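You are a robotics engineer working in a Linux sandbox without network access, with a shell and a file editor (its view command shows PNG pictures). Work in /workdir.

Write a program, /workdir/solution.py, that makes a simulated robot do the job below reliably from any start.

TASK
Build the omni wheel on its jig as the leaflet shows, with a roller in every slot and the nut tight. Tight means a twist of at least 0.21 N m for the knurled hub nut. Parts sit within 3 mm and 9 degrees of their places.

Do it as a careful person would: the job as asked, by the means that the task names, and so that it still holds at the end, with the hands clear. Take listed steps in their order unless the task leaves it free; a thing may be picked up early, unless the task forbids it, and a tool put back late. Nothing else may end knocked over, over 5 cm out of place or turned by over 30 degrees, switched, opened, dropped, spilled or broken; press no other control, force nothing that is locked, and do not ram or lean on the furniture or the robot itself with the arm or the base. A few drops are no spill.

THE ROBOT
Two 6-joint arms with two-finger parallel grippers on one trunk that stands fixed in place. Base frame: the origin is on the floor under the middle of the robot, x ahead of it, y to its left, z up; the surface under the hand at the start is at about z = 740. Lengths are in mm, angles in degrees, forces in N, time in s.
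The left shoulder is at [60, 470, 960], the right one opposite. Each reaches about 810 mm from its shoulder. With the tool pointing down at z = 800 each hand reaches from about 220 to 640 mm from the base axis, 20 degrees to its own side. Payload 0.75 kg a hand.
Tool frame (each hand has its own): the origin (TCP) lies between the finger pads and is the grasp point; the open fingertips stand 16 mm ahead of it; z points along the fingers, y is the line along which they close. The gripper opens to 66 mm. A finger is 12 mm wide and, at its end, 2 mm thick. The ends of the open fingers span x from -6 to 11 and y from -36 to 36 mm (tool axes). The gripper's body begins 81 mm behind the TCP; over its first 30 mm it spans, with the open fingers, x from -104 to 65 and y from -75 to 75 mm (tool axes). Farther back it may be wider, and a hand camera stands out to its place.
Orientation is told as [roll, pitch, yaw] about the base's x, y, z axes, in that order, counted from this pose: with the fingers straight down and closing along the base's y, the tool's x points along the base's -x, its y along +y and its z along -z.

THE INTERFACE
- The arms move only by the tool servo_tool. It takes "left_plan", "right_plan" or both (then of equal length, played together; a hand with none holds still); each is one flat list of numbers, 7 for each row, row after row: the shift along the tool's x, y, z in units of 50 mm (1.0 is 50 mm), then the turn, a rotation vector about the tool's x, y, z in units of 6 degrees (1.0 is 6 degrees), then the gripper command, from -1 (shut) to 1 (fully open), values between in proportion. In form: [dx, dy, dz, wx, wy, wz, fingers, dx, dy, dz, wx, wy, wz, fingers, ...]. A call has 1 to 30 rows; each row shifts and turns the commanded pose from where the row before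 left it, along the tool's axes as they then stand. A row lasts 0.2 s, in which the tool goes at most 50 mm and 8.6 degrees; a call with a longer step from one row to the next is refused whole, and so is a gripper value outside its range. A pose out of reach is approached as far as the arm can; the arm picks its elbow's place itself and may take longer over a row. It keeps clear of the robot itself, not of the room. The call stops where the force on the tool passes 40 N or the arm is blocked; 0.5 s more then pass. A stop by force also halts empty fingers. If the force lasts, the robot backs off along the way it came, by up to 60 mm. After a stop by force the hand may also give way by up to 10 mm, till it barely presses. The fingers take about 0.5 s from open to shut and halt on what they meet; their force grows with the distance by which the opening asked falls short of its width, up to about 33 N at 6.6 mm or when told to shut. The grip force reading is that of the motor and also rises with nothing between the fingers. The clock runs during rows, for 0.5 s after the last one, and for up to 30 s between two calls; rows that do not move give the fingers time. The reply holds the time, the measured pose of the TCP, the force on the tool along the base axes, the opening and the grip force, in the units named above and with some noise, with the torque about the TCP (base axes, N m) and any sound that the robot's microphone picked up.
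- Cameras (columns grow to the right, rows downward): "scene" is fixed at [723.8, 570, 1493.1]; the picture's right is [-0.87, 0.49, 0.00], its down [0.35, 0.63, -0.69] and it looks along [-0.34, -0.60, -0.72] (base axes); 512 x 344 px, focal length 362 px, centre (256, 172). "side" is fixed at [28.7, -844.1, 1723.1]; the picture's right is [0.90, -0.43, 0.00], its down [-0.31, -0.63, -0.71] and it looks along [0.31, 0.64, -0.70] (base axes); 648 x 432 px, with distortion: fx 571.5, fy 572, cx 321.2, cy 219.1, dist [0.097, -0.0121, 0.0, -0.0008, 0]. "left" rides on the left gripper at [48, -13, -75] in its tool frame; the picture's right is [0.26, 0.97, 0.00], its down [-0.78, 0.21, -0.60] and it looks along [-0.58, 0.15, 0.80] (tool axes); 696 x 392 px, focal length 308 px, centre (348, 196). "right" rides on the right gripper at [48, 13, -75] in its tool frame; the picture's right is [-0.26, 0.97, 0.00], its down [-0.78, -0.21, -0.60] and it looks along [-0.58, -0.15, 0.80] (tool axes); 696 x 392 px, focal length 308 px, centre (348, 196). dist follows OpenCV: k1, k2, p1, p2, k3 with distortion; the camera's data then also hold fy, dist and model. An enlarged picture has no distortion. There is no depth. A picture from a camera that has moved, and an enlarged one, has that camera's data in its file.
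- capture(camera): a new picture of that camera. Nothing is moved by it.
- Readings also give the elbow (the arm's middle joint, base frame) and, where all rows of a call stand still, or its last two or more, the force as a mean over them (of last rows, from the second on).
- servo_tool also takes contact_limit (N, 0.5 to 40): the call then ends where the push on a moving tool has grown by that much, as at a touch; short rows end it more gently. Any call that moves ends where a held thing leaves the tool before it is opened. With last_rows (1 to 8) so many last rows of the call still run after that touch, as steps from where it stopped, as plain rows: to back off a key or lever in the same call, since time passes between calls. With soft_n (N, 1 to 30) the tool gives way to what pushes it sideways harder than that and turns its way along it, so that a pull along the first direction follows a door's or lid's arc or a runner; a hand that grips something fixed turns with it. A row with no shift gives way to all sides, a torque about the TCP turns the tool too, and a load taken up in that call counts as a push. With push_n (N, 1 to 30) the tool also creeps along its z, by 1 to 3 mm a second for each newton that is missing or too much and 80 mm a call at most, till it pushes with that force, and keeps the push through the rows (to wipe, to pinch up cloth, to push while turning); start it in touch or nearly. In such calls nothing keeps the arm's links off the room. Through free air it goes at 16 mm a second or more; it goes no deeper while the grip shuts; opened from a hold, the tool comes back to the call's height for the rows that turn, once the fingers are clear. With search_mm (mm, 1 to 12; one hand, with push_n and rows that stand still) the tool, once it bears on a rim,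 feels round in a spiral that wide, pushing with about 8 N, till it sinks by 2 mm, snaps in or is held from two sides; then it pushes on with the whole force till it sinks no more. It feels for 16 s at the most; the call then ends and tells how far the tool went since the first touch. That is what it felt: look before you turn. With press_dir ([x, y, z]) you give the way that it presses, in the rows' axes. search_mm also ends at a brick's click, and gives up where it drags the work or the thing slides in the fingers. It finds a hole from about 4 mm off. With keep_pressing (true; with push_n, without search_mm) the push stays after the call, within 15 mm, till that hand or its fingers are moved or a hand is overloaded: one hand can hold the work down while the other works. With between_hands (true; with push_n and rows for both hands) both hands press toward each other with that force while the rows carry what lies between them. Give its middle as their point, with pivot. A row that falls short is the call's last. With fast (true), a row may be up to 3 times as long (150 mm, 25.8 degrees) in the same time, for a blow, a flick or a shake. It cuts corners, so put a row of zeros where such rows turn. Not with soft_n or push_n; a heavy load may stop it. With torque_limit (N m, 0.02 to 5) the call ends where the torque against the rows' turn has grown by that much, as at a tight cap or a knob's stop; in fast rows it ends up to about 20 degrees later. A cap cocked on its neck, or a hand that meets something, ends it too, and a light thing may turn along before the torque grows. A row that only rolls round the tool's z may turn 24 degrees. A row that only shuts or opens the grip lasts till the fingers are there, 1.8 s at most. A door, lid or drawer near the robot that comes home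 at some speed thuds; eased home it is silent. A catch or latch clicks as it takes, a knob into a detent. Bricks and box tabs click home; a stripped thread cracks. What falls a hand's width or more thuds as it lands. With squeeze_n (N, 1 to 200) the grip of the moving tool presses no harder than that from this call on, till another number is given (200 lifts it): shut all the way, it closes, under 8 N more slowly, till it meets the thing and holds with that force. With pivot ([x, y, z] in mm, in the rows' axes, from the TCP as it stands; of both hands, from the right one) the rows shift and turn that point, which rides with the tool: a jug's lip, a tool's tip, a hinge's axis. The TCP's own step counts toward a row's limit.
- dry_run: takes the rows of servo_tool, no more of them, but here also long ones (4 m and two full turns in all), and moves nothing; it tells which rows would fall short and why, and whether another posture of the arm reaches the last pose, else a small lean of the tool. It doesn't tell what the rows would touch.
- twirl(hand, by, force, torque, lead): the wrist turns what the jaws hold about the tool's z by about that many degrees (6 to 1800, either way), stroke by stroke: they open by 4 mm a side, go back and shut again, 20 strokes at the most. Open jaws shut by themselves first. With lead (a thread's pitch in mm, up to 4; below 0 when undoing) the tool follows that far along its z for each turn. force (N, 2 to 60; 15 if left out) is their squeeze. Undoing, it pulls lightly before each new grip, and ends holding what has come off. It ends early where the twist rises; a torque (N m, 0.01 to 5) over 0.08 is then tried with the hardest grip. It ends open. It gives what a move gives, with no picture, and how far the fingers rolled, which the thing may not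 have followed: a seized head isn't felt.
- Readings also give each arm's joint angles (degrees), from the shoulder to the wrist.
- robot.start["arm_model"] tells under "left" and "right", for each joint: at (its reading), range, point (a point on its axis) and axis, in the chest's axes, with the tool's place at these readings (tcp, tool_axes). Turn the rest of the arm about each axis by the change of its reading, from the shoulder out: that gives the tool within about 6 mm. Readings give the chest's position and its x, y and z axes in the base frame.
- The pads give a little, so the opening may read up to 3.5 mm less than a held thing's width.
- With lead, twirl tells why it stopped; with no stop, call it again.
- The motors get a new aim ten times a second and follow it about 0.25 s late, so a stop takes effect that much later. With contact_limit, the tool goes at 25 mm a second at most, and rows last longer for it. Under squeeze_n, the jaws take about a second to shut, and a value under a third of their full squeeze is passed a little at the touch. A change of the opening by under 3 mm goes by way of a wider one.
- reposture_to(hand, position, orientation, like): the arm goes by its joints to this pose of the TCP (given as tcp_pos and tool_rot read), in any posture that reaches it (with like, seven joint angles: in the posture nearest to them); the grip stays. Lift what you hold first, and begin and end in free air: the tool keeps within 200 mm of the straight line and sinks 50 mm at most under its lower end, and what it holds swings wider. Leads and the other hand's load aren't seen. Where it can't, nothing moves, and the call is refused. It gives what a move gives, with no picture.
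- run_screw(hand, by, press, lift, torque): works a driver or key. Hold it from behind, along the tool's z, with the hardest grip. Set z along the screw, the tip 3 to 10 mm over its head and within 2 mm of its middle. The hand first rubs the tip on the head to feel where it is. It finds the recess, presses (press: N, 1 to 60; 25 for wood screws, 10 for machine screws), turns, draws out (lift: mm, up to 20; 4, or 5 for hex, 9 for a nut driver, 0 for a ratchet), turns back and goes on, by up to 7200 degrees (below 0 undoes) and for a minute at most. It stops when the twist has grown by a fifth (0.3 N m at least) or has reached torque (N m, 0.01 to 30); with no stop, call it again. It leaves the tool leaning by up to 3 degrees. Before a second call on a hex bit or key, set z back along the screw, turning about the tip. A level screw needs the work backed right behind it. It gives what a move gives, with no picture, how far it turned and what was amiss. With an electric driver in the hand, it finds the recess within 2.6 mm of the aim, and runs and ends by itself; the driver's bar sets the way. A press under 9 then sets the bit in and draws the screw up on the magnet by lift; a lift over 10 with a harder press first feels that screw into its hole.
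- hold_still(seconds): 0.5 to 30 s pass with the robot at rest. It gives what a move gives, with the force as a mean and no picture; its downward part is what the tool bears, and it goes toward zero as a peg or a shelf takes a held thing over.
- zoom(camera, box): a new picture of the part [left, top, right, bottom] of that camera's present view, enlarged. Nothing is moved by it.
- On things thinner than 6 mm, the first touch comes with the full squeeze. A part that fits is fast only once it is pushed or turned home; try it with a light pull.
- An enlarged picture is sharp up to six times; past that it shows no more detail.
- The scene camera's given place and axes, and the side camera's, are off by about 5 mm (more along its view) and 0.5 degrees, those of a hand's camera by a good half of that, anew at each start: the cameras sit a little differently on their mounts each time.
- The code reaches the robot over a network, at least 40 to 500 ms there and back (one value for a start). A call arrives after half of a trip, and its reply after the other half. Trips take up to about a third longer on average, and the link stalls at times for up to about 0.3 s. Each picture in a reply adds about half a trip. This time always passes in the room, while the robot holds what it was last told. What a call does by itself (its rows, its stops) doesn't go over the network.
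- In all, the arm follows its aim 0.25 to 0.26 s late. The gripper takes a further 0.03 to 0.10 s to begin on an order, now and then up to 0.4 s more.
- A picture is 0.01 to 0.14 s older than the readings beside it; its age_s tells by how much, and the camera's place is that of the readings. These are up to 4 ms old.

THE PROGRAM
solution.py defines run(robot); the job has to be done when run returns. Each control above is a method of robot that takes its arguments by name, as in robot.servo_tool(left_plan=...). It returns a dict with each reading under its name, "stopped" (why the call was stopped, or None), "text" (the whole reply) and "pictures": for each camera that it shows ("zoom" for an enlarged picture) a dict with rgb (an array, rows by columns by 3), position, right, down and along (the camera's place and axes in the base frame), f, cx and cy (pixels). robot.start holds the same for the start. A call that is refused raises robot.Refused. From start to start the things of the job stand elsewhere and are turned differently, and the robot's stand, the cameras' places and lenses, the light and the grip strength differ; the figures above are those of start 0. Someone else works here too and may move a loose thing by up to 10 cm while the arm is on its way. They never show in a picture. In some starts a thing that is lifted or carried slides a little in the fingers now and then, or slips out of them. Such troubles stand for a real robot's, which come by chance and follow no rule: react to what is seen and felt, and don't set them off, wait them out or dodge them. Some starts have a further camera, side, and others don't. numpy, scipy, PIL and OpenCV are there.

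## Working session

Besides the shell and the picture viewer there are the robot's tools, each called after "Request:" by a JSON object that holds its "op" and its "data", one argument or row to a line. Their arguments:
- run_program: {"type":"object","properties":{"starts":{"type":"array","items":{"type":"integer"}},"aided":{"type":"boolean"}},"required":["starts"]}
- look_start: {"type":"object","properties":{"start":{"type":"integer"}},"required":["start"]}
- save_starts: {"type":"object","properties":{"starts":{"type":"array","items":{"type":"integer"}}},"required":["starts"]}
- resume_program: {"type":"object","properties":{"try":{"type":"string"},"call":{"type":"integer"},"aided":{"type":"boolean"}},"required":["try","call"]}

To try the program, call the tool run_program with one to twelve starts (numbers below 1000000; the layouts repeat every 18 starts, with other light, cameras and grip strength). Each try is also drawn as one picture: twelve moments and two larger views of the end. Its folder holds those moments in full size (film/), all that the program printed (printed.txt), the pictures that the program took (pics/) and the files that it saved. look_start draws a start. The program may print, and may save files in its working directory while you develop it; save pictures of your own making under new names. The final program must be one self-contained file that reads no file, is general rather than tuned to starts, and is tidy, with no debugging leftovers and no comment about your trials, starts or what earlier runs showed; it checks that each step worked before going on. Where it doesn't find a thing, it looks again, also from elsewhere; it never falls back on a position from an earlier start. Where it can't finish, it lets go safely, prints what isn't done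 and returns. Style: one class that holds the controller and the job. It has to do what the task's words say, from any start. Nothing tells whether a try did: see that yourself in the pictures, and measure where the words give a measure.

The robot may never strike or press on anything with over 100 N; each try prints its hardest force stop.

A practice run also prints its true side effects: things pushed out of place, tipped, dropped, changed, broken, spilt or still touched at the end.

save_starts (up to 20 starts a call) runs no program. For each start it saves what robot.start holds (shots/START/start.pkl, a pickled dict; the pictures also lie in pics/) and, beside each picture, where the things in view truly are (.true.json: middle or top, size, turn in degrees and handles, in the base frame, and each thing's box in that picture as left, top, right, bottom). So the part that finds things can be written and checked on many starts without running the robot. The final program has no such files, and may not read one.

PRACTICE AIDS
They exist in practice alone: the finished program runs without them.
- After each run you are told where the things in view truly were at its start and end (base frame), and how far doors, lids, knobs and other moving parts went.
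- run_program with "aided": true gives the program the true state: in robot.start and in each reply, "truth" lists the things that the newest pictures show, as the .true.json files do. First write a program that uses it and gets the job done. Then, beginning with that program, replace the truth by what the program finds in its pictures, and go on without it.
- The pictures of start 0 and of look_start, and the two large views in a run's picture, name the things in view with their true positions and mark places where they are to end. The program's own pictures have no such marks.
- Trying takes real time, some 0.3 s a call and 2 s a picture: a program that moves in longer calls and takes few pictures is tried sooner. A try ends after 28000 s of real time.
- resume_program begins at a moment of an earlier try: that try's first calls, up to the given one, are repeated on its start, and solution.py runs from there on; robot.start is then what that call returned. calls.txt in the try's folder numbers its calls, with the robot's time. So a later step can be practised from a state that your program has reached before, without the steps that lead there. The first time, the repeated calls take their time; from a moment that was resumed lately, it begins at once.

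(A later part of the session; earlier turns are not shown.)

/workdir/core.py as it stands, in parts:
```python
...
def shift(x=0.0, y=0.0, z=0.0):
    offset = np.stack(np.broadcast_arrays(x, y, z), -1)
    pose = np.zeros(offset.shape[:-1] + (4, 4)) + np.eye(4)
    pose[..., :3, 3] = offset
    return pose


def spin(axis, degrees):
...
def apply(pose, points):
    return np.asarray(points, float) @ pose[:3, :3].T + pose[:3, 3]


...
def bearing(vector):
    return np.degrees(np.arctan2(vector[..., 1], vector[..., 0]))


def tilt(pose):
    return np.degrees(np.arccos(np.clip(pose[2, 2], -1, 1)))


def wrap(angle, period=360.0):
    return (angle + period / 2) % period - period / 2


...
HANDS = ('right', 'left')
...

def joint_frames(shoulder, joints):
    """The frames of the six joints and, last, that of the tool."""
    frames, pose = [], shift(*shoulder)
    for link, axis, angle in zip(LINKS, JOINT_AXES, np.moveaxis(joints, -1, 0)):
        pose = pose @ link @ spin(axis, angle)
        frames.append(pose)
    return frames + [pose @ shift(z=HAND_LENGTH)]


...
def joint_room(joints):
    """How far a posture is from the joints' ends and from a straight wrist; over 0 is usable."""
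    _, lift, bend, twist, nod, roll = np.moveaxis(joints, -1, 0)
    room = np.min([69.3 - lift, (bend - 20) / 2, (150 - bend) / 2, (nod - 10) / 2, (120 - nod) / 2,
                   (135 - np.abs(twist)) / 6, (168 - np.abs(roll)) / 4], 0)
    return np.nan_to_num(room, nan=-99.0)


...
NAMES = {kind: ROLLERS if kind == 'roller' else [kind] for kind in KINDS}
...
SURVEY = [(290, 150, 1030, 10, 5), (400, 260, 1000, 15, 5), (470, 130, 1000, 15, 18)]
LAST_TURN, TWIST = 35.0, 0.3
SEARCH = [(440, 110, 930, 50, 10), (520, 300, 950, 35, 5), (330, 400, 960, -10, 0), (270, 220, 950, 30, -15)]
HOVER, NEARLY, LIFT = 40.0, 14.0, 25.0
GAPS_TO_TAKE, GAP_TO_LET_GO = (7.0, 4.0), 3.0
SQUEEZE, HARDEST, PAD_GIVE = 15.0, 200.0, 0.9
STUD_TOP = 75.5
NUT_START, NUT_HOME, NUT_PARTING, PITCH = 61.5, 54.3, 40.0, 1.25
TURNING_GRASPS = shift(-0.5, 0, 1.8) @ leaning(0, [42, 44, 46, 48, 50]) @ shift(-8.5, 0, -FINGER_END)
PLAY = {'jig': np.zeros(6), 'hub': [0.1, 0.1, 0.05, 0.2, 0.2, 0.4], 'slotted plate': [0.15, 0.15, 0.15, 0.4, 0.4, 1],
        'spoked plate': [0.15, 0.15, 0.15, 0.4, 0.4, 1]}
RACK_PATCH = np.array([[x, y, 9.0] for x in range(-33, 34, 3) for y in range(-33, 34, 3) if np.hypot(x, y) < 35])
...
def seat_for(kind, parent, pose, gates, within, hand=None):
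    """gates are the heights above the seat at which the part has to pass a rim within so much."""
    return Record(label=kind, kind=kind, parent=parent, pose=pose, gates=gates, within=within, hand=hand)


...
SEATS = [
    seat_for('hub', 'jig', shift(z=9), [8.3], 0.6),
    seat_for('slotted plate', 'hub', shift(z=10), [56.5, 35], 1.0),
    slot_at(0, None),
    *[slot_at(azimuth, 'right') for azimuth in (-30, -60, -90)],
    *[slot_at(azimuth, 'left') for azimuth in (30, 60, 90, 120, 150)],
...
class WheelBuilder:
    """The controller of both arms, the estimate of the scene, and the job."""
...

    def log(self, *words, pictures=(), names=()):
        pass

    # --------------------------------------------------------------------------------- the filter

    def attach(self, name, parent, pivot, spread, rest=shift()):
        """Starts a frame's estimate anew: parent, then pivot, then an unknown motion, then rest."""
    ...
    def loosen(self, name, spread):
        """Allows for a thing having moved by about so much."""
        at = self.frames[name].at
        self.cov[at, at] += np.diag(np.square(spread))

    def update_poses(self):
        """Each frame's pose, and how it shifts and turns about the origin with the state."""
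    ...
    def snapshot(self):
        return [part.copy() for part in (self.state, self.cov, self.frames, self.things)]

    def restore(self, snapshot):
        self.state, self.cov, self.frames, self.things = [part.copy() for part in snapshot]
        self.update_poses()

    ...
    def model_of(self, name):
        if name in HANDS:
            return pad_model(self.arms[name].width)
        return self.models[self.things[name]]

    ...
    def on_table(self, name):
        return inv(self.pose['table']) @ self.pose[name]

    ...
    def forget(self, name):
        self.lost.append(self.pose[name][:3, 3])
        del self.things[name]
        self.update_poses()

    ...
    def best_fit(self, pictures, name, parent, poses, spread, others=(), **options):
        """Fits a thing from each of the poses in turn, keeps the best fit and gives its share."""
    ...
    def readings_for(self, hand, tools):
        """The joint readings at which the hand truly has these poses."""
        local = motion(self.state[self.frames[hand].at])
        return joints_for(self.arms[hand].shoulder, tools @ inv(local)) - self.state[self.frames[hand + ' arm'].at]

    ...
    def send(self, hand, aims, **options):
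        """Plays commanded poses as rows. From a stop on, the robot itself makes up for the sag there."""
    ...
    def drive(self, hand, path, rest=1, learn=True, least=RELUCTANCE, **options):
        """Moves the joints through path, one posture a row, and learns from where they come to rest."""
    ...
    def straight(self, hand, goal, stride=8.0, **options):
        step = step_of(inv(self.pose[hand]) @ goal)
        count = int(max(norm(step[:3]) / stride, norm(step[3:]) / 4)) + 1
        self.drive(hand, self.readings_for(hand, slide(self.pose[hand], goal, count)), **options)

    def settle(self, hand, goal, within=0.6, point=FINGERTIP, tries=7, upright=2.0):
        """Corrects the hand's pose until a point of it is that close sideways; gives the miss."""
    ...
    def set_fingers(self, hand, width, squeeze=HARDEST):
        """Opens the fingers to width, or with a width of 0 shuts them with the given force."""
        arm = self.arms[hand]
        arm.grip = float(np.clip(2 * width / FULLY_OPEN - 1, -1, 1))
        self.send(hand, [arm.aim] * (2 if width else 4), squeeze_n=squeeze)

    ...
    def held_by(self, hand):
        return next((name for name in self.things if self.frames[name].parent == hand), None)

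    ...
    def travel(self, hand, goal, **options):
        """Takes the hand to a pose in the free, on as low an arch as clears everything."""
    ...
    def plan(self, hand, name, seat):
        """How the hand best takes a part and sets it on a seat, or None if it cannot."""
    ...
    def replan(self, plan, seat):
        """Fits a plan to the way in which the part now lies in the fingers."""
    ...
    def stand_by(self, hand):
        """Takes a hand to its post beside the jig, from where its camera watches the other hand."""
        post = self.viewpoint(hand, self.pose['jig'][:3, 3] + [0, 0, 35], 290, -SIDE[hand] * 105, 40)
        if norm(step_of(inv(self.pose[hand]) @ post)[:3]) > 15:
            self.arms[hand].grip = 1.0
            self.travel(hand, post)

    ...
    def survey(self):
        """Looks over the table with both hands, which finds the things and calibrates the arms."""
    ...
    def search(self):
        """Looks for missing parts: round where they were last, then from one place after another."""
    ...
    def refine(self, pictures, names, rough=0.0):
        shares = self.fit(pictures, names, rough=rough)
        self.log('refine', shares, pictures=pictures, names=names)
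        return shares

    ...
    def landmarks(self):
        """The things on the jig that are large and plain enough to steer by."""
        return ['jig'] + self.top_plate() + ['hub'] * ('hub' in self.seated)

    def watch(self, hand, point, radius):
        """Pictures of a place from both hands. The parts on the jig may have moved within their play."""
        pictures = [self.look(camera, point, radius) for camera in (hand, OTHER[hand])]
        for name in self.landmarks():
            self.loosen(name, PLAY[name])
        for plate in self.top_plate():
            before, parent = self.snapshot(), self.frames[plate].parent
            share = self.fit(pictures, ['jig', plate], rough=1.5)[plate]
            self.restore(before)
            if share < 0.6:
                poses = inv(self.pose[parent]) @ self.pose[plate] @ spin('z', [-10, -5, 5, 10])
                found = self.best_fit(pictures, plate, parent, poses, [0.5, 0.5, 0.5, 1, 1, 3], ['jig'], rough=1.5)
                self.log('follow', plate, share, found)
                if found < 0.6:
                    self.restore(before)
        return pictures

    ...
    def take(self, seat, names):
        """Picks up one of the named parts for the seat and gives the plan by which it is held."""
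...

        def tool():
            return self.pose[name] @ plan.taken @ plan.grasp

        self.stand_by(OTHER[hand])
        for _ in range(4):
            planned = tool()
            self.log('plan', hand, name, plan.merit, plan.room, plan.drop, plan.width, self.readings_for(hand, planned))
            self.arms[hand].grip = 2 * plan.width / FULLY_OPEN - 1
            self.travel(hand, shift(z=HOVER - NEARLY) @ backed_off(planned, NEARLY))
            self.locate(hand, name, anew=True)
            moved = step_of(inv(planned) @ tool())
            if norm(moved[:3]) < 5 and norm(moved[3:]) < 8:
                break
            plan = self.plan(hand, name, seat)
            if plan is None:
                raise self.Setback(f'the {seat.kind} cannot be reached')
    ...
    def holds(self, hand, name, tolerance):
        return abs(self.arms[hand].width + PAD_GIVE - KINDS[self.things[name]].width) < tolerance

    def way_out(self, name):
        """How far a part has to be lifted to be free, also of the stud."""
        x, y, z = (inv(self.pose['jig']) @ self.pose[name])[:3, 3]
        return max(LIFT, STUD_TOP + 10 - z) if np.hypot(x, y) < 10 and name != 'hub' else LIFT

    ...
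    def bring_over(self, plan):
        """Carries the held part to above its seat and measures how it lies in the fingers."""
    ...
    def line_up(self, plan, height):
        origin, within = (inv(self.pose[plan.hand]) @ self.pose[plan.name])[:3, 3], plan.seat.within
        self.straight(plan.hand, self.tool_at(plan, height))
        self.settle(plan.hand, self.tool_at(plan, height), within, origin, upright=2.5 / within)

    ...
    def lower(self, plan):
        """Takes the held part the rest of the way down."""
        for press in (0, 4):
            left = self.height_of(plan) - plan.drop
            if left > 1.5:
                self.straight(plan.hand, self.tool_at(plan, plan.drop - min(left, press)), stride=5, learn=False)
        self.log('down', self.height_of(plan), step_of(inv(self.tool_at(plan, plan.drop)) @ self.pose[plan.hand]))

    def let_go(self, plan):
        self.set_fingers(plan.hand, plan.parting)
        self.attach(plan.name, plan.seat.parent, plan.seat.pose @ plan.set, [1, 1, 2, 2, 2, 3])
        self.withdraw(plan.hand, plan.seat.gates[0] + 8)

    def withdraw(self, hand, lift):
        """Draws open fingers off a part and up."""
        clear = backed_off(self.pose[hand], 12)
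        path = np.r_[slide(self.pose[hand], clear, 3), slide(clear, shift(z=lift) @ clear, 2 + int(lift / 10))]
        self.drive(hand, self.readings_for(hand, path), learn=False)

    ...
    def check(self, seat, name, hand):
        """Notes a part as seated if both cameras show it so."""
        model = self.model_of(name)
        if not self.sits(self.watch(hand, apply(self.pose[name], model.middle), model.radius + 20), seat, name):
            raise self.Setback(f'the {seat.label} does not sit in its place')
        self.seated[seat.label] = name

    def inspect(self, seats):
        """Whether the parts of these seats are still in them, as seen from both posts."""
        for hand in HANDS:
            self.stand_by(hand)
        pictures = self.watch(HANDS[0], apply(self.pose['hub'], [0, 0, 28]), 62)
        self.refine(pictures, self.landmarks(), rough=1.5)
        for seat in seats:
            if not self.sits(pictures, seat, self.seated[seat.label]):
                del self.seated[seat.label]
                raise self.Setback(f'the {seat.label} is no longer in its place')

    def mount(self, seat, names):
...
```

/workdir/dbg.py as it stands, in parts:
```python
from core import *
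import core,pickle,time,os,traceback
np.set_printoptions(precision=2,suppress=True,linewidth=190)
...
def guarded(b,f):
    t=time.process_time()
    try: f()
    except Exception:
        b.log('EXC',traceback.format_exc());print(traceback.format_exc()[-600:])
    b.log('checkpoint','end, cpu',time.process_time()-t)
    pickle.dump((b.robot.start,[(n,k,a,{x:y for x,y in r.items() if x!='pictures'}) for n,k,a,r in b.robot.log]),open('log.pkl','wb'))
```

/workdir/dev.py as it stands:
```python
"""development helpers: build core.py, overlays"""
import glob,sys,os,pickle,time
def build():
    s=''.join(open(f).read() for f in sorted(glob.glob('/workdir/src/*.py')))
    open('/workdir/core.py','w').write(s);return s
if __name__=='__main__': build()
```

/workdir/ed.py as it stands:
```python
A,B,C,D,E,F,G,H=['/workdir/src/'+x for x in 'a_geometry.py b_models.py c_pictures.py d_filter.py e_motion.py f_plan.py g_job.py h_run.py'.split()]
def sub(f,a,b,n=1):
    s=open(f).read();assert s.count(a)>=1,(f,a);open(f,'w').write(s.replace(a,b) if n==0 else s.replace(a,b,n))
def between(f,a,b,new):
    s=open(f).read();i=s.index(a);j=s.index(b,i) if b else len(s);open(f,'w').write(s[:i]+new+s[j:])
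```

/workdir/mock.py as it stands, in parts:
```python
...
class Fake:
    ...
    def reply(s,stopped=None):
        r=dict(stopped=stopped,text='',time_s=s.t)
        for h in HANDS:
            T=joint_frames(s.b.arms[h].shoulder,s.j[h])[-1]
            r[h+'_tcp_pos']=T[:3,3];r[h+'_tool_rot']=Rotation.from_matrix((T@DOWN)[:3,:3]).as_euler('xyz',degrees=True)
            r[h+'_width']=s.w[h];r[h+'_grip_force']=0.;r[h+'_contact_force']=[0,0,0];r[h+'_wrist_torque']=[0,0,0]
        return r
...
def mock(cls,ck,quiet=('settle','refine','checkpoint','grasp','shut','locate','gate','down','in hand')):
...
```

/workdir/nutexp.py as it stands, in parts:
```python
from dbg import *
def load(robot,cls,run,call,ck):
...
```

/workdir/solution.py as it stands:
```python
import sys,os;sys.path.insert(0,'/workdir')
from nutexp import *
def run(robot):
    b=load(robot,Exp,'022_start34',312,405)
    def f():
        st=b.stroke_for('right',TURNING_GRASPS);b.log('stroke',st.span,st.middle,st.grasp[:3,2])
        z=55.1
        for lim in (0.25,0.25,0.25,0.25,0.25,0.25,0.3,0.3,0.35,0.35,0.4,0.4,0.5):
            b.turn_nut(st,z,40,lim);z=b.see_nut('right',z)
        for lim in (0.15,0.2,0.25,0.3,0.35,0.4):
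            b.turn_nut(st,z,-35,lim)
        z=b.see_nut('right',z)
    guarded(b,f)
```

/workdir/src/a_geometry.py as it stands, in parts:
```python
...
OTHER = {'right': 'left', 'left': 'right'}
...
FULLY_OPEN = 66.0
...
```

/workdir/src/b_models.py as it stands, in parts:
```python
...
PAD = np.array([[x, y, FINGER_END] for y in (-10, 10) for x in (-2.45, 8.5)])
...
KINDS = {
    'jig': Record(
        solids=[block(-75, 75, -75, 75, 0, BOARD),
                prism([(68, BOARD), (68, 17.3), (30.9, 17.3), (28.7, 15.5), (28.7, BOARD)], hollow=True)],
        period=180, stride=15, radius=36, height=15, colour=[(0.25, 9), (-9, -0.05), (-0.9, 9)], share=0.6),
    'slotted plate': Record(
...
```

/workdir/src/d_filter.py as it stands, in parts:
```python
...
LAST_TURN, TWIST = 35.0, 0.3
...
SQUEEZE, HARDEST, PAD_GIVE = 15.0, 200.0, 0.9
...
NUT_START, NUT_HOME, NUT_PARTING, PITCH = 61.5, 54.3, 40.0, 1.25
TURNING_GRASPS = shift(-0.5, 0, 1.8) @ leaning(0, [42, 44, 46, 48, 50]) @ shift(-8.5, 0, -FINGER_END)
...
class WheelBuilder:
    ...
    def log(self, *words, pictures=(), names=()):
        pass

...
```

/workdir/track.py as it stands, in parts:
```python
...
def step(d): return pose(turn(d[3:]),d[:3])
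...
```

```bash
cd /workdir && cat > src/g_nut.py <<'E'

    # --------------------------------------------------------------------------------- the nut

    def nut_height(self):
        return (inv(self.pose['hub']) @ self.pose['nut'])[2, 3]

    def wheel_turn(self):
        """By how much the plates, which have some play, are turned against the jig."""
        return wrap(bearing((inv(self.pose['jig']) @ self.pose['spoked plate'])[:2, 0]), 30)

    def round_stud(self, headings, heights, grasp):
        return self.pose['hub'] @ shift(z=heights) @ spin('z', headings) @ grasp

    def stroke_for(self, hand, grasps):
        """The grasp with which the hand swings farthest round the stud, and that swing."""
        hub, strokes = self.pose['hub'], []
        headings = np.arange(-90, 91) + bearing(hub[:3, 3] - self.arms[hand].shoulder) - bearing(hub[:3, 0])
        for grasp in grasps:
            joints = np.array([self.readings_for(hand, self.round_stud(headings, height, grasp))
                               for height in (NUT_HOME, NUT_START)])
            fine = ((joint_room(joints) > 2) & (joints[..., 2] > 42)).all(0)
            if fine[90]:
                ends = np.r_[-1, np.flatnonzero(~fine), len(fine)]
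                first, last = headings[ends[ends > 90].min() - 1], headings[ends[ends < 90].max() + 1]
                strokes.append(Record(hand=hand, grasp=grasp, middle=(first + last) / 2, span=first - last))
        if not strokes:
            raise self.Setback(f'the {hand} hand cannot turn the nut')
        return max(strokes, key=lambda stroke: stroke.span)

    def place_in(self, stroke):
        """The hand's angle off the stroke's middle, and its height on the stud."""
        pose = inv(self.round_stud(stroke.middle, 0, shift())) @ self.pose[stroke.hand] @ inv(stroke.grasp)
        return np.array([bearing(pose[:2, 0]), pose[2, 3]])

    def swing(self, stroke, angle, height, stride=5.0, **options):
        """Takes the hand round the stud to that angle off the stroke's middle, and to that height."""
        start = self.place_in(stroke)
        way = [angle, height] - start
        time = np.linspace(0, 1, int(np.abs(way).max() / stride) + 3)[1:]
        angles, heights = (start + np.outer((time + time ** 2 * (3 - 2 * time)) / 2, way)).T
        tools = self.round_stud(stroke.middle + angles, heights, stroke.grasp)
        self.drive(stroke.hand, self.readings_for(stroke.hand, tools), **options)

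    def see_nut(self, hand, expected):
        """Measures how high the nut stands on the stud. One that is not yet threaded may have fallen off."""
        pictures = self.watch(hand, apply(self.pose['hub'], [0, 0, 45]), 45)
        before = self.snapshot()
        for heights in ([expected], np.arange(NUT_HOME, NUT_START + 2, 2)):
            share = self.best_fit(pictures, 'nut', 'hub', shift(z=heights), [0.3, 0.3, 1.5, 1, 1, 0],
                                  self.landmarks(), rough=1.0)
            self.log('nut', expected, self.nut_height(), share, self.wheel_turn(), self.state[self.frames['hub'].at], pictures=pictures * int(share < 0.6), names=['nut', 'spoked plate'])
            if share > KINDS['nut'].share:
                return self.nut_height()
            self.restore(before)
        if expected > NUT_START - 0.5:
            self.forget(self.seated.pop('nut'))
        raise self.Setback('the nut is not to be seen on the stud')

    def start_nut(self, hand):
        """Turns the held nut back and then into the thread, and lets go of it."""
        stroke = self.stroke_for(hand, [inv(self.pose['nut']) @ self.pose[hand]])
        self.swing(stroke, stroke.span / 2, NUT_START - 1.5, learn=False)
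        self.attach('nut', 'hub', shift(z=NUT_START), np.zeros(6))
        self.seated['nut'], self.turner = 'nut', hand
        self.swing(stroke, -stroke.span / 2, NUT_START - 2, learn=False)
        self.set_fingers(hand, KINDS['nut'].width + TURNING_GAP)
        self.withdraw(hand, 10)

    def grip_round_stud(self, hand, tool, width, squeeze):
        """Shuts the fingers on a part of that width, and on nothing else."""
        corner = PAD[1] * [1, 0, 1]
        for _ in range(4):
            if self.settle(hand, tool, 1.3, corner, tries=5, upright=1.5) > 2:
                continue
            self.set_fingers(hand, 0, squeeze)
            miss = apply(self.pose[hand], corner) - apply(tool, corner)
            self.log('grip', miss, self.arms[hand].width, self.reply[hand + '_grip_force'])
            if -4 < self.arms[hand].width - width < 0.6 and norm(miss) < 5:
                return
            self.set_fingers(hand, width + TURNING_GAP)
            self.see_nut(hand, self.nut_height())
        raise self.Setback('the fingers do not get a hold for turning')

    def turn(self, stroke, kind, height, angle, limit=TWIST, squeeze=HARDEST):
        """Turns a part on the stud, clockwise for an angle over 0; tells whether the twist stopped it."""
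        hand, width = stroke.hand, KINDS[kind].width
        self.swing(stroke, angle / 2, height, stride=7)
        self.grip_round_stud(hand, self.round_stud(stroke.middle + angle / 2, height, stroke.grasp), width, squeeze)
        level = min(self.place_in(stroke)[1], height + 1) - 0.7 - PITCH * angle / 360
        try:
            self.swing(stroke, -angle / 2, level, learn=False, torque_limit=limit)
        except self.Setback:
            if 'torque' not in str(self.reply['stopped']):
                raise
        self.log('turn', angle, limit, stroke, level)
        stopped = bool(self.reply['stopped'])
        self.set_fingers(hand, width + TURNING_GAP)
        return stopped

    def reach_round_nut(self):
        """Brings the open fingers round the nut and gives the stroke for turning it."""
        hand = self.turner
        stroke = self.stroke_for(hand, TURNING_GRASPS)
        self.stand_by(OTHER[hand])
        self.arms[hand].grip = grip_for(KINDS['nut'].width + TURNING_GAP)
        self.travel(hand, self.round_stud(stroke.middle, self.nut_height() + 22, stroke.grasp))
        height = self.see_nut(hand, self.nut_height())
        self.settle(hand, self.round_stud(stroke.middle, height + 20, stroke.grasp), 1.0, upright=3)
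        self.straight(hand, self.round_stud(stroke.middle, height, stroke.grasp), stride=5)
        return stroke

    def run_down(self, stroke):
        """Spins the nut down until about a turn is left; one that sticks is turned back a little."""
        height, advance, idle = self.nut_height(), PITCH * stroke.span / 360, 0
        while height > NUT_NEAR:
            count, before = int(np.clip((height - NUT_NEAR) / advance, 1, 3)), height
            for done in range(count):
                self.turn(stroke, 'nut', height - done * advance, stroke.span)
            height = self.see_nut(stroke.hand, height - count * advance)
            idle = idle + 1 if before - height < 0.3 * count * advance else 0
            if idle == 3:
                for _ in range(3):
                    self.turn(stroke, 'nut', height, -stroke.span, 2 * TWIST)
                raise self.Setback('the nut does not run down')

    def tighten(self, stroke):
        """Turns the nut until the twist has stopped it twice. While the pads slip, less twist is asked."""
        height, stops, slips = self.nut_height(), 0, 0
        while stops < 2:
            limit = TWIST - 0.02 * slips
            if limit < LEAST_TWIST:
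                raise self.Setback('the fingers slip on the nut before it is felt to be tight')
            angle, before = SHORT_STROKE if stops + slips else stroke.span, height
            stopped = self.turn(stroke, 'nut', height, angle, limit)
            height = self.see_nut(stroke.hand, height)
            if stopped:
                stops += 1
            elif before - height < 0.5 * PITCH * angle / 360:
                slips += 1
            else:
                stops = 0
        if height > NUT_HOME + 1.2:
            raise self.Setback('the nut binds before it is home')

    def screw(self):
        """Screws the nut tight. The plates creep along with it, so they are first turned against it."""
        stroke = self.reach_round_nut()
        self.run_down(stroke)
        self.log('checkpoint', 'near')
        if self.wheel_turn() < -1:
            self.turn(stroke, 'spoked plate', BOSS_HEIGHT, self.wheel_turn() - 7, squeeze=SQUEEZE)
            self.see_nut(stroke.hand, self.nut_height())
        self.tighten(stroke)
        if self.wheel_turn() < -5:
            self.turn(stroke, 'nut', self.nut_height(), -5, squeeze=GENTLE)
        self.withdraw(stroke.hand, 30)
E
python3 - <<'E'
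from ed import *
sub(C,"LAST_TURN, TWIST = 35.0, 0.3\n","")
sub(C,"NUT_START, NUT_HOME, NUT_PARTING, PITCH = 61.5, 54.3, 40.0, 1.25\n",
"NUT_START, NUT_NEAR, NUT_HOME, BOSS_HEIGHT, PITCH = 61.5, 56.1, 54.6, 35.0, 1.25\nTURNING_GAP, SHORT_STROKE = 10.0, 45.0\nTWIST, LEAST_TWIST = 0.3, 0.21\n")
sub(C,"SQUEEZE, HARDEST, PAD_GIVE = 15.0, 200.0, 0.9","GENTLE, SQUEEZE, HARDEST, PAD_GIVE = 8.0, 15.0, 200.0, 0.9")
sub(A,"def joint_frames(","def grip_for(width):\n    return float(np.clip(2 * width / FULLY_OPEN - 1, -1, 1))\n\n\ndef joint_frames(")
sub(E,"arm.grip = float(np.clip(2 * width / FULLY_OPEN - 1, -1, 1))","arm.grip = grip_for(width)")
sub(G,"self.arms[hand].grip = 2 * plan.width / FULLY_OPEN - 1","self.arms[hand].grip = grip_for(plan.width)")
sub(G,"['hub'] * ('hub' in self.seated)","['hub'] * ('hub' in self.seated and 'nut' not in self.seated)")
E
grep -n "NUT_PARTING\|LAST_TURN\|self.tight" src/*.py
```

```text
src/d_filter.py:17:LAST_TURN, TWIST = 35.0, 0.3
src/d_filter.py:23:NUT_START, NUT_HOME, NUT_PARTING, PITCH = 61.5, 54.3, 40.0, 1.25
src/d_filter.py:75:        self.seated, self.tight, self.turner = {}, False, HANDS[0]
src/g_nut.py:153:        self.tighten(stroke)
src/h_run.py:54:        while not self.tight and setbacks < patience:Traceback (most recent call last):
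  File "<stdin>", line 2, in <module>
  File "/workdir/ed.py", line 3, in sub
    s=open(f).read();assert s.count(a)>=1,(f,a);open(f,'w').write(s.replace(a,b) if n==0 else s.replace(a,b,n))
                            ^^^^^^^^^^^^^
AssertionError: ('/workdir/src/c_pictures.py', 'LAST_TURN, TWIST = 35.0, 0.3\n')
```

```bash
cd /workdir && python3 - <<'E'
from ed import *
sub(D,"LAST_TURN, TWIST = 35.0, 0.3\n","")
sub(D,"NUT_START, NUT_HOME, NUT_PARTING, PITCH = 61.5, 54.3, 40.0, 1.25\n",
"NUT_START, NUT_NEAR, NUT_HOME, PITCH = 61.5, 56.1, 54.6, 1.25\nWHEEL_HEIGHT, BOSS_HEIGHT, TURNING_GAP, SHORT_STROKE = 35.3, 35.0, 10.0, 45.0\nTWIST, LEAST_TWIST = 0.3, 0.21\nPATIENCE = 8\n")
sub(D,"SQUEEZE, HARDEST, PAD_GIVE = 15.0, 200.0, 0.9","GENTLE, SQUEEZE, HARDEST, PAD_GIVE = 8.0, 15.0, 200.0, 0.9")
sub(D,"'spoked plate': [0.15, 0.15, 0.15, 0.4, 0.4, 1]}","'spoked plate': [0.15, 0.15, 0.15, 0.4, 0.4, 0.4]}")
sub(D,"PLAY = {'jig': np.zeros(6), 'hub'","PLAY = {'hub'")
sub(A,"def joint_frames(","def grip_for(width):\n    return float(np.clip(2 * width / FULLY_OPEN - 1, -1, 1))\n\n\ndef joint_frames(")
sub(E,"arm.grip = float(np.clip(2 * width / FULLY_OPEN - 1, -1, 1))","arm.grip = grip_for(width)")
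sub(G,"self.arms[hand].grip = 2 * plan.width / FULLY_OPEN - 1","self.arms[hand].grip = grip_for(plan.width)")
sub(G,"['hub'] * ('hub' in self.seated)","['hub'] * ('hub' in self.seated and 'nut' not in self.seated)")
sub(G,"""        for name in self.landmarks():
            self.loosen(name, PLAY[name])""","""        for name in PLAY.keys() & self.seated.keys():
            self.loosen(name, PLAY[name])""")
sub(G,'''    def inspect(self, seats):
        """Whether the parts of these seats are still in them, as seen from both posts."""
        for hand in HANDS:
            self.stand_by(hand)
        pictures = self.watch(HANDS[0], apply(self.pose['hub'], [0, 0, 28]), 62)
        self.refine(pictures, self.landmarks(), rough=1.5)
        for seat in seats:
''','''    def view_wheel(self):
        """Pictures of the whole wheel from both posts."""
        for hand in HANDS:
            self.stand_by(hand)
        pictures = self.watch(HANDS[0], apply(self.pose['hub'], [0, 0, 28]), 62)
        self.refine(pictures, self.landmarks(), rough=1.5)
        return pictures

    def inspect(self, seats):
        """Sees that the parts of these seats are still in them."""
        pictures = self.view_wheel()
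        for seat in seats:
''')
E
cat > src/h_run.py <<'E'

    # --------------------------------------------------------------------------------- the job

    def put_back(self, hand):
        """Sets the held part down where it was found."""
        plan = self.arms[hand].plan
        seat = seat_for(self.things[plan.name], 'table', self.homes[plan.name], [5], 1.5)
        self.straight(hand, shift(z=self.way_out(plan.name)) @ self.pose[hand], learn=False)
        self.replan(plan, seat)
        self.bring_over(plan)
        self.line_up(plan, 7)
        self.lower(plan)
        self.let_go(plan)

    def put_down(self, hand):
        """Lowers the held part where it is, until it bears on something or is at the table."""
        name = self.held_by(hand)
        height = apply(self.on_table(name), self.model_of(name).corners)[:, 2].min()
        self.attempt(self.straight, hand, shift(z=-height) @ self.pose[hand], learn=False, contact_limit=20)

    def clear_hand(self, hand):
        """Leaves a hand empty and away from the things. A part lost over the jig may be in its seat."""
        arm = self.arms[hand]
        self.send(hand, [arm.aim] * 3)
        for way in (self.put_back, self.put_back, self.put_down):
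            if self.held_by(hand) and self.holds(hand, self.held_by(hand), 3.5):
                self.attempt(way, hand)
        name, low = self.held_by(hand), self.on_table(hand)[2, 3] < 100
        if name:
            self.forget(name)
        if arm.grip == -1:
            self.set_fingers(hand, max(arm.width + 8, 26))
        if low:
            self.withdraw(hand, 30)
        if name and arm.plan.seat in SEATS and norm(self.lost[-1][:2] - self.pose['jig'][:2, 3]) < 80:
            seat = arm.plan.seat
            self.things[name] = seat.kind
            self.attach(name, seat.parent, seat.pose @ arm.plan.set, np.zeros(6))
            self.update_poses()
            self.check(seat, name, hand)

    def unused(self, kind):
        return [name for name in NAMES[kind] if name in self.things and name not in self.seated.values()]

    def fill(self, seat):
        """Mounts a part in a seat. Before the rollers are covered, all of them are looked at again."""
        self.log('checkpoint', seat.label)
        if self.lost or not self.unused(seat.kind):
            self.search()
        astray = list(filter(self.is_astray, self.unused(seat.kind)))
        if seat.kind == 'spoked plate':
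            if astray:
                self.put_back(self.take(seat, astray).hand)
            self.inspect([seat for seat in SEATS if seat.kind in ('slotted plate', 'roller')])
        self.mount(seat, astray or self.unused(seat.kind))

    def close_wheel(self):
        """Screws the nut tight and sees that the wheel then stands true on its jig."""
        self.screw()
        self.view_wheel()
        wheel = inv(self.pose['jig']) @ self.pose['spoked plate']
        self.log('checkpoint', 'wheel', wheel[:3, 3], tilt(wheel), self.wheel_turn())
        if norm(wheel[:3, 3] - [0, 0, WHEEL_HEIGHT]) > 2.5 or tilt(wheel) > 3 or abs(self.wheel_turn()) > 8:
            raise self.Setback('the wheel does not stand true on its jig')
        self.closed = True

    def empty_seats(self):
        return [seat for seat in SEATS if seat.label not in self.seated]

    def advance(self):
        """Does the next step of the job."""
        if 'jig' not in self.things:
            self.survey()
        elif self.empty_seats():
            self.fill(self.empty_seats()[0])
        else:
            self.close_wheel()

    def attempt(self, step, *arguments, **options):
        """Runs a step and tells whether it worked."""
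        try:
            step(*arguments, **options)
        except (self.Setback, self.robot.Refused, np.linalg.LinAlgError) as setback:
            print(f'Setback: {setback}')
            self.log('SETBACK', setback)
            return False
        return True

    def build(self):
        """Does the job. A step that fails is tried anew with cleared hands, up to so many times."""
        setbacks = Counter()
        while not self.closed and max(setbacks.values(), default=0) < PATIENCE:
            if not self.attempt(self.advance):
                setbacks[len(self.seated)] += 1
                for hand in HANDS:
                    if not self.attempt(self.clear_hand, hand):
                        self.attempt(self.clear_hand, hand)
        for hand in HANDS if 'jig' in self.things else ():
            self.attempt(self.stand_by, hand)
        undone = [f'mounting the {seat.label}' for seat in self.empty_seats()]
        undone += [] if self.closed else ['tightening the nut on a wheel that stands true']
        print('Not done: ' + ', '.join(undone) if undone else 'The wheel is built and its nut is tight.')


def run(robot):
    WheelBuilder(robot).build()
E
python3 - <<'E'
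import sys;sys.path.insert(0,'/workdir')
from ed import *
sub(D,"self.seated, self.tight, self.turner","self.seated, self.closed, self.turner")
E
python3 dev.py; python3 -c "import core"
```

```text
(no output)
```

```bash
cd /workdir && python3 - <<'E'
from ed import *
sub(H,"arm.plan.seat in SEATS and","arm.plan.seat.parent != 'table' and")
E
cat > mk.py <<'E'
"""mk.py dev [extra]: solution.py with logging harness;  mk.py final: the clean program"""
import sys,re,dev
s=dev.build()
if sys.argv[1]=='dev':
    strip=lambda f:''.join(l for l in open(f) if not l.startswith(('from core','from dbg')))
    s=s[:s.index('def run(robot):')]+strip('dbg.py').replace('import core,','import ')+strip('nutexp.py')
    s+='def run(robot):\n    n=int(os.getcwd().split("start")[-1])\n'+''.join('    '+l+'\n' for l in sys.argv[2:])
    s+="    b=start(robot,Exp);t=time.time();guarded(b,b.build);print('real',round(time.time()-t))\n"
else:
    s=s.replace("    def log(self, *words, pictures=(), names=()):\n        pass\n\n","")
    s=''.join(l for l in s.splitlines(True) if not l.strip().startswith('self.log('))
open('solution.py','w').write(s)
E
cat > /tmp/m.py <<'E'
import sys,glob,os;sys.path.insert(0,'/workdir');os.chdir('/tmp')
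from mock import *
from nutexp import Exp
ck='/workdir/runs/020_start3/ck_18.pkl'
b=mock(Exp,ck,quiet=('settle','refine','checkpoint','grasp','shut','locate','gate','down','in hand','plan','sits','grip','turn'));b.lost=[];b.tries=Counter();b.closed=False
for a in b.arms.values(): a.held_up=np.zeros(6)
ev={3:'slip',9:'slip',14:'stop',20:'stop'};cnt=[0]
def hook(s,h,a):
    if b.held_by(h) and len(a[h+'_plan'])>70:
        cnt[0]+=1;e=ev.get(cnt[0])
        if e: 
            s.aim[h]=joint_frames(b.arms[h].shoulder,s.j[h])[-1]
            if e=='slip':
                s.w[h]=0.;n=b.held_by(h);b._back=(n,b.things[n])
            return e
b.robot.hook=hook
def review(p):
    if getattr(b,'_back',None) and b._back[0] not in b.things:
        n,k=b._back;b.things[n]=k;b.attach(n,'table',b.homes[n],np.zeros(6));b.update_poses()
b.review=review
see=b.see_nut
b.see_nut=lambda h,z:see(h,max(62-b.robot.turned*0.28,54.6))
yaw=iter([-3,-3,-6,0,0,0]);real=b.wheel_turn
import inspect
b.wheel_turn=lambda:next(yaw) if inspect.stack()[1].function=='screw' else real()
b.build();print(b.robot.t,b.closed)
E
python3 mk.py dev && python3 -W ignore /tmp/m.py 2>&1 | cut -c1-150 | tail -40
```

```text
Setback: the right arm was stopped: slip
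48 SETBACK the right arm was stopped: slip
Setback: the left arm was stopped: slip
157 SETBACK the left arm was stopped: slip
Setback: the left arm was stopped: stop
249 SETBACK the left arm was stopped: stop
335 nut 62.00 62.00 0.80 0.00 [0.00 0.00 0.00 0.00 0.00 0.00]
354 nut 61.16 61.16 0.80 0.00 [0.00 0.00 0.00 0.00 0.00 0.00]
371 nut 60.32 60.32 0.80 0.00 [0.00 0.00 0.00 0.00 0.00 0.00]
388 nut 59.48 59.48 0.80 0.00 [0.00 0.00 0.00 0.00 0.00 0.00]
405 nut 58.64 58.64 0.80 0.00 [0.00 0.00 0.00 0.00 0.00 0.00]
422 nut 57.80 57.80 0.80 0.00 [0.00 0.00 0.00 0.00 0.00 0.00]
439 nut 56.96 56.96 0.80 0.00 [0.00 0.00 0.00 0.00 0.00 0.00]
456 nut 56.12 56.12 0.80 0.00 [0.00 0.00 0.00 0.00 0.00 0.00]
462 nut 55.84 55.84 0.80 0.00 [0.00 0.00 0.00 0.00 0.00 0.00]
468 nut 55.56 55.56 0.80 0.00 [0.00 0.00 0.00 0.00 0.00 0.00]
474 nut 55.28 55.28 0.80 0.00 [0.00 0.00 0.00 0.00 0.00 0.00]
480 nut 55.00 55.00 0.80 0.00 [0.00 0.00 0.00 0.00 0.00 0.00]
486 nut 54.72 54.72 0.80 0.00 [0.00 0.00 0.00 0.00 0.00 0.00]
492 nut 54.60 54.60 0.80 0.00 [0.00 0.00 0.00 0.00 0.00 0.00]
498 nut 54.60 54.60 0.80 0.00 [0.00 0.00 0.00 0.00 0.00 0.00]
504 nut 54.60 54.60 0.80 0.00 [0.00 0.00 0.00 0.00 0.00 0.00]
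510 nut 54.60 54.60 0.80 0.00 [0.00 0.00 0.00 0.00 0.00 0.00]
The wheel is built and its nut is tight.
841.4000000000427 True
```

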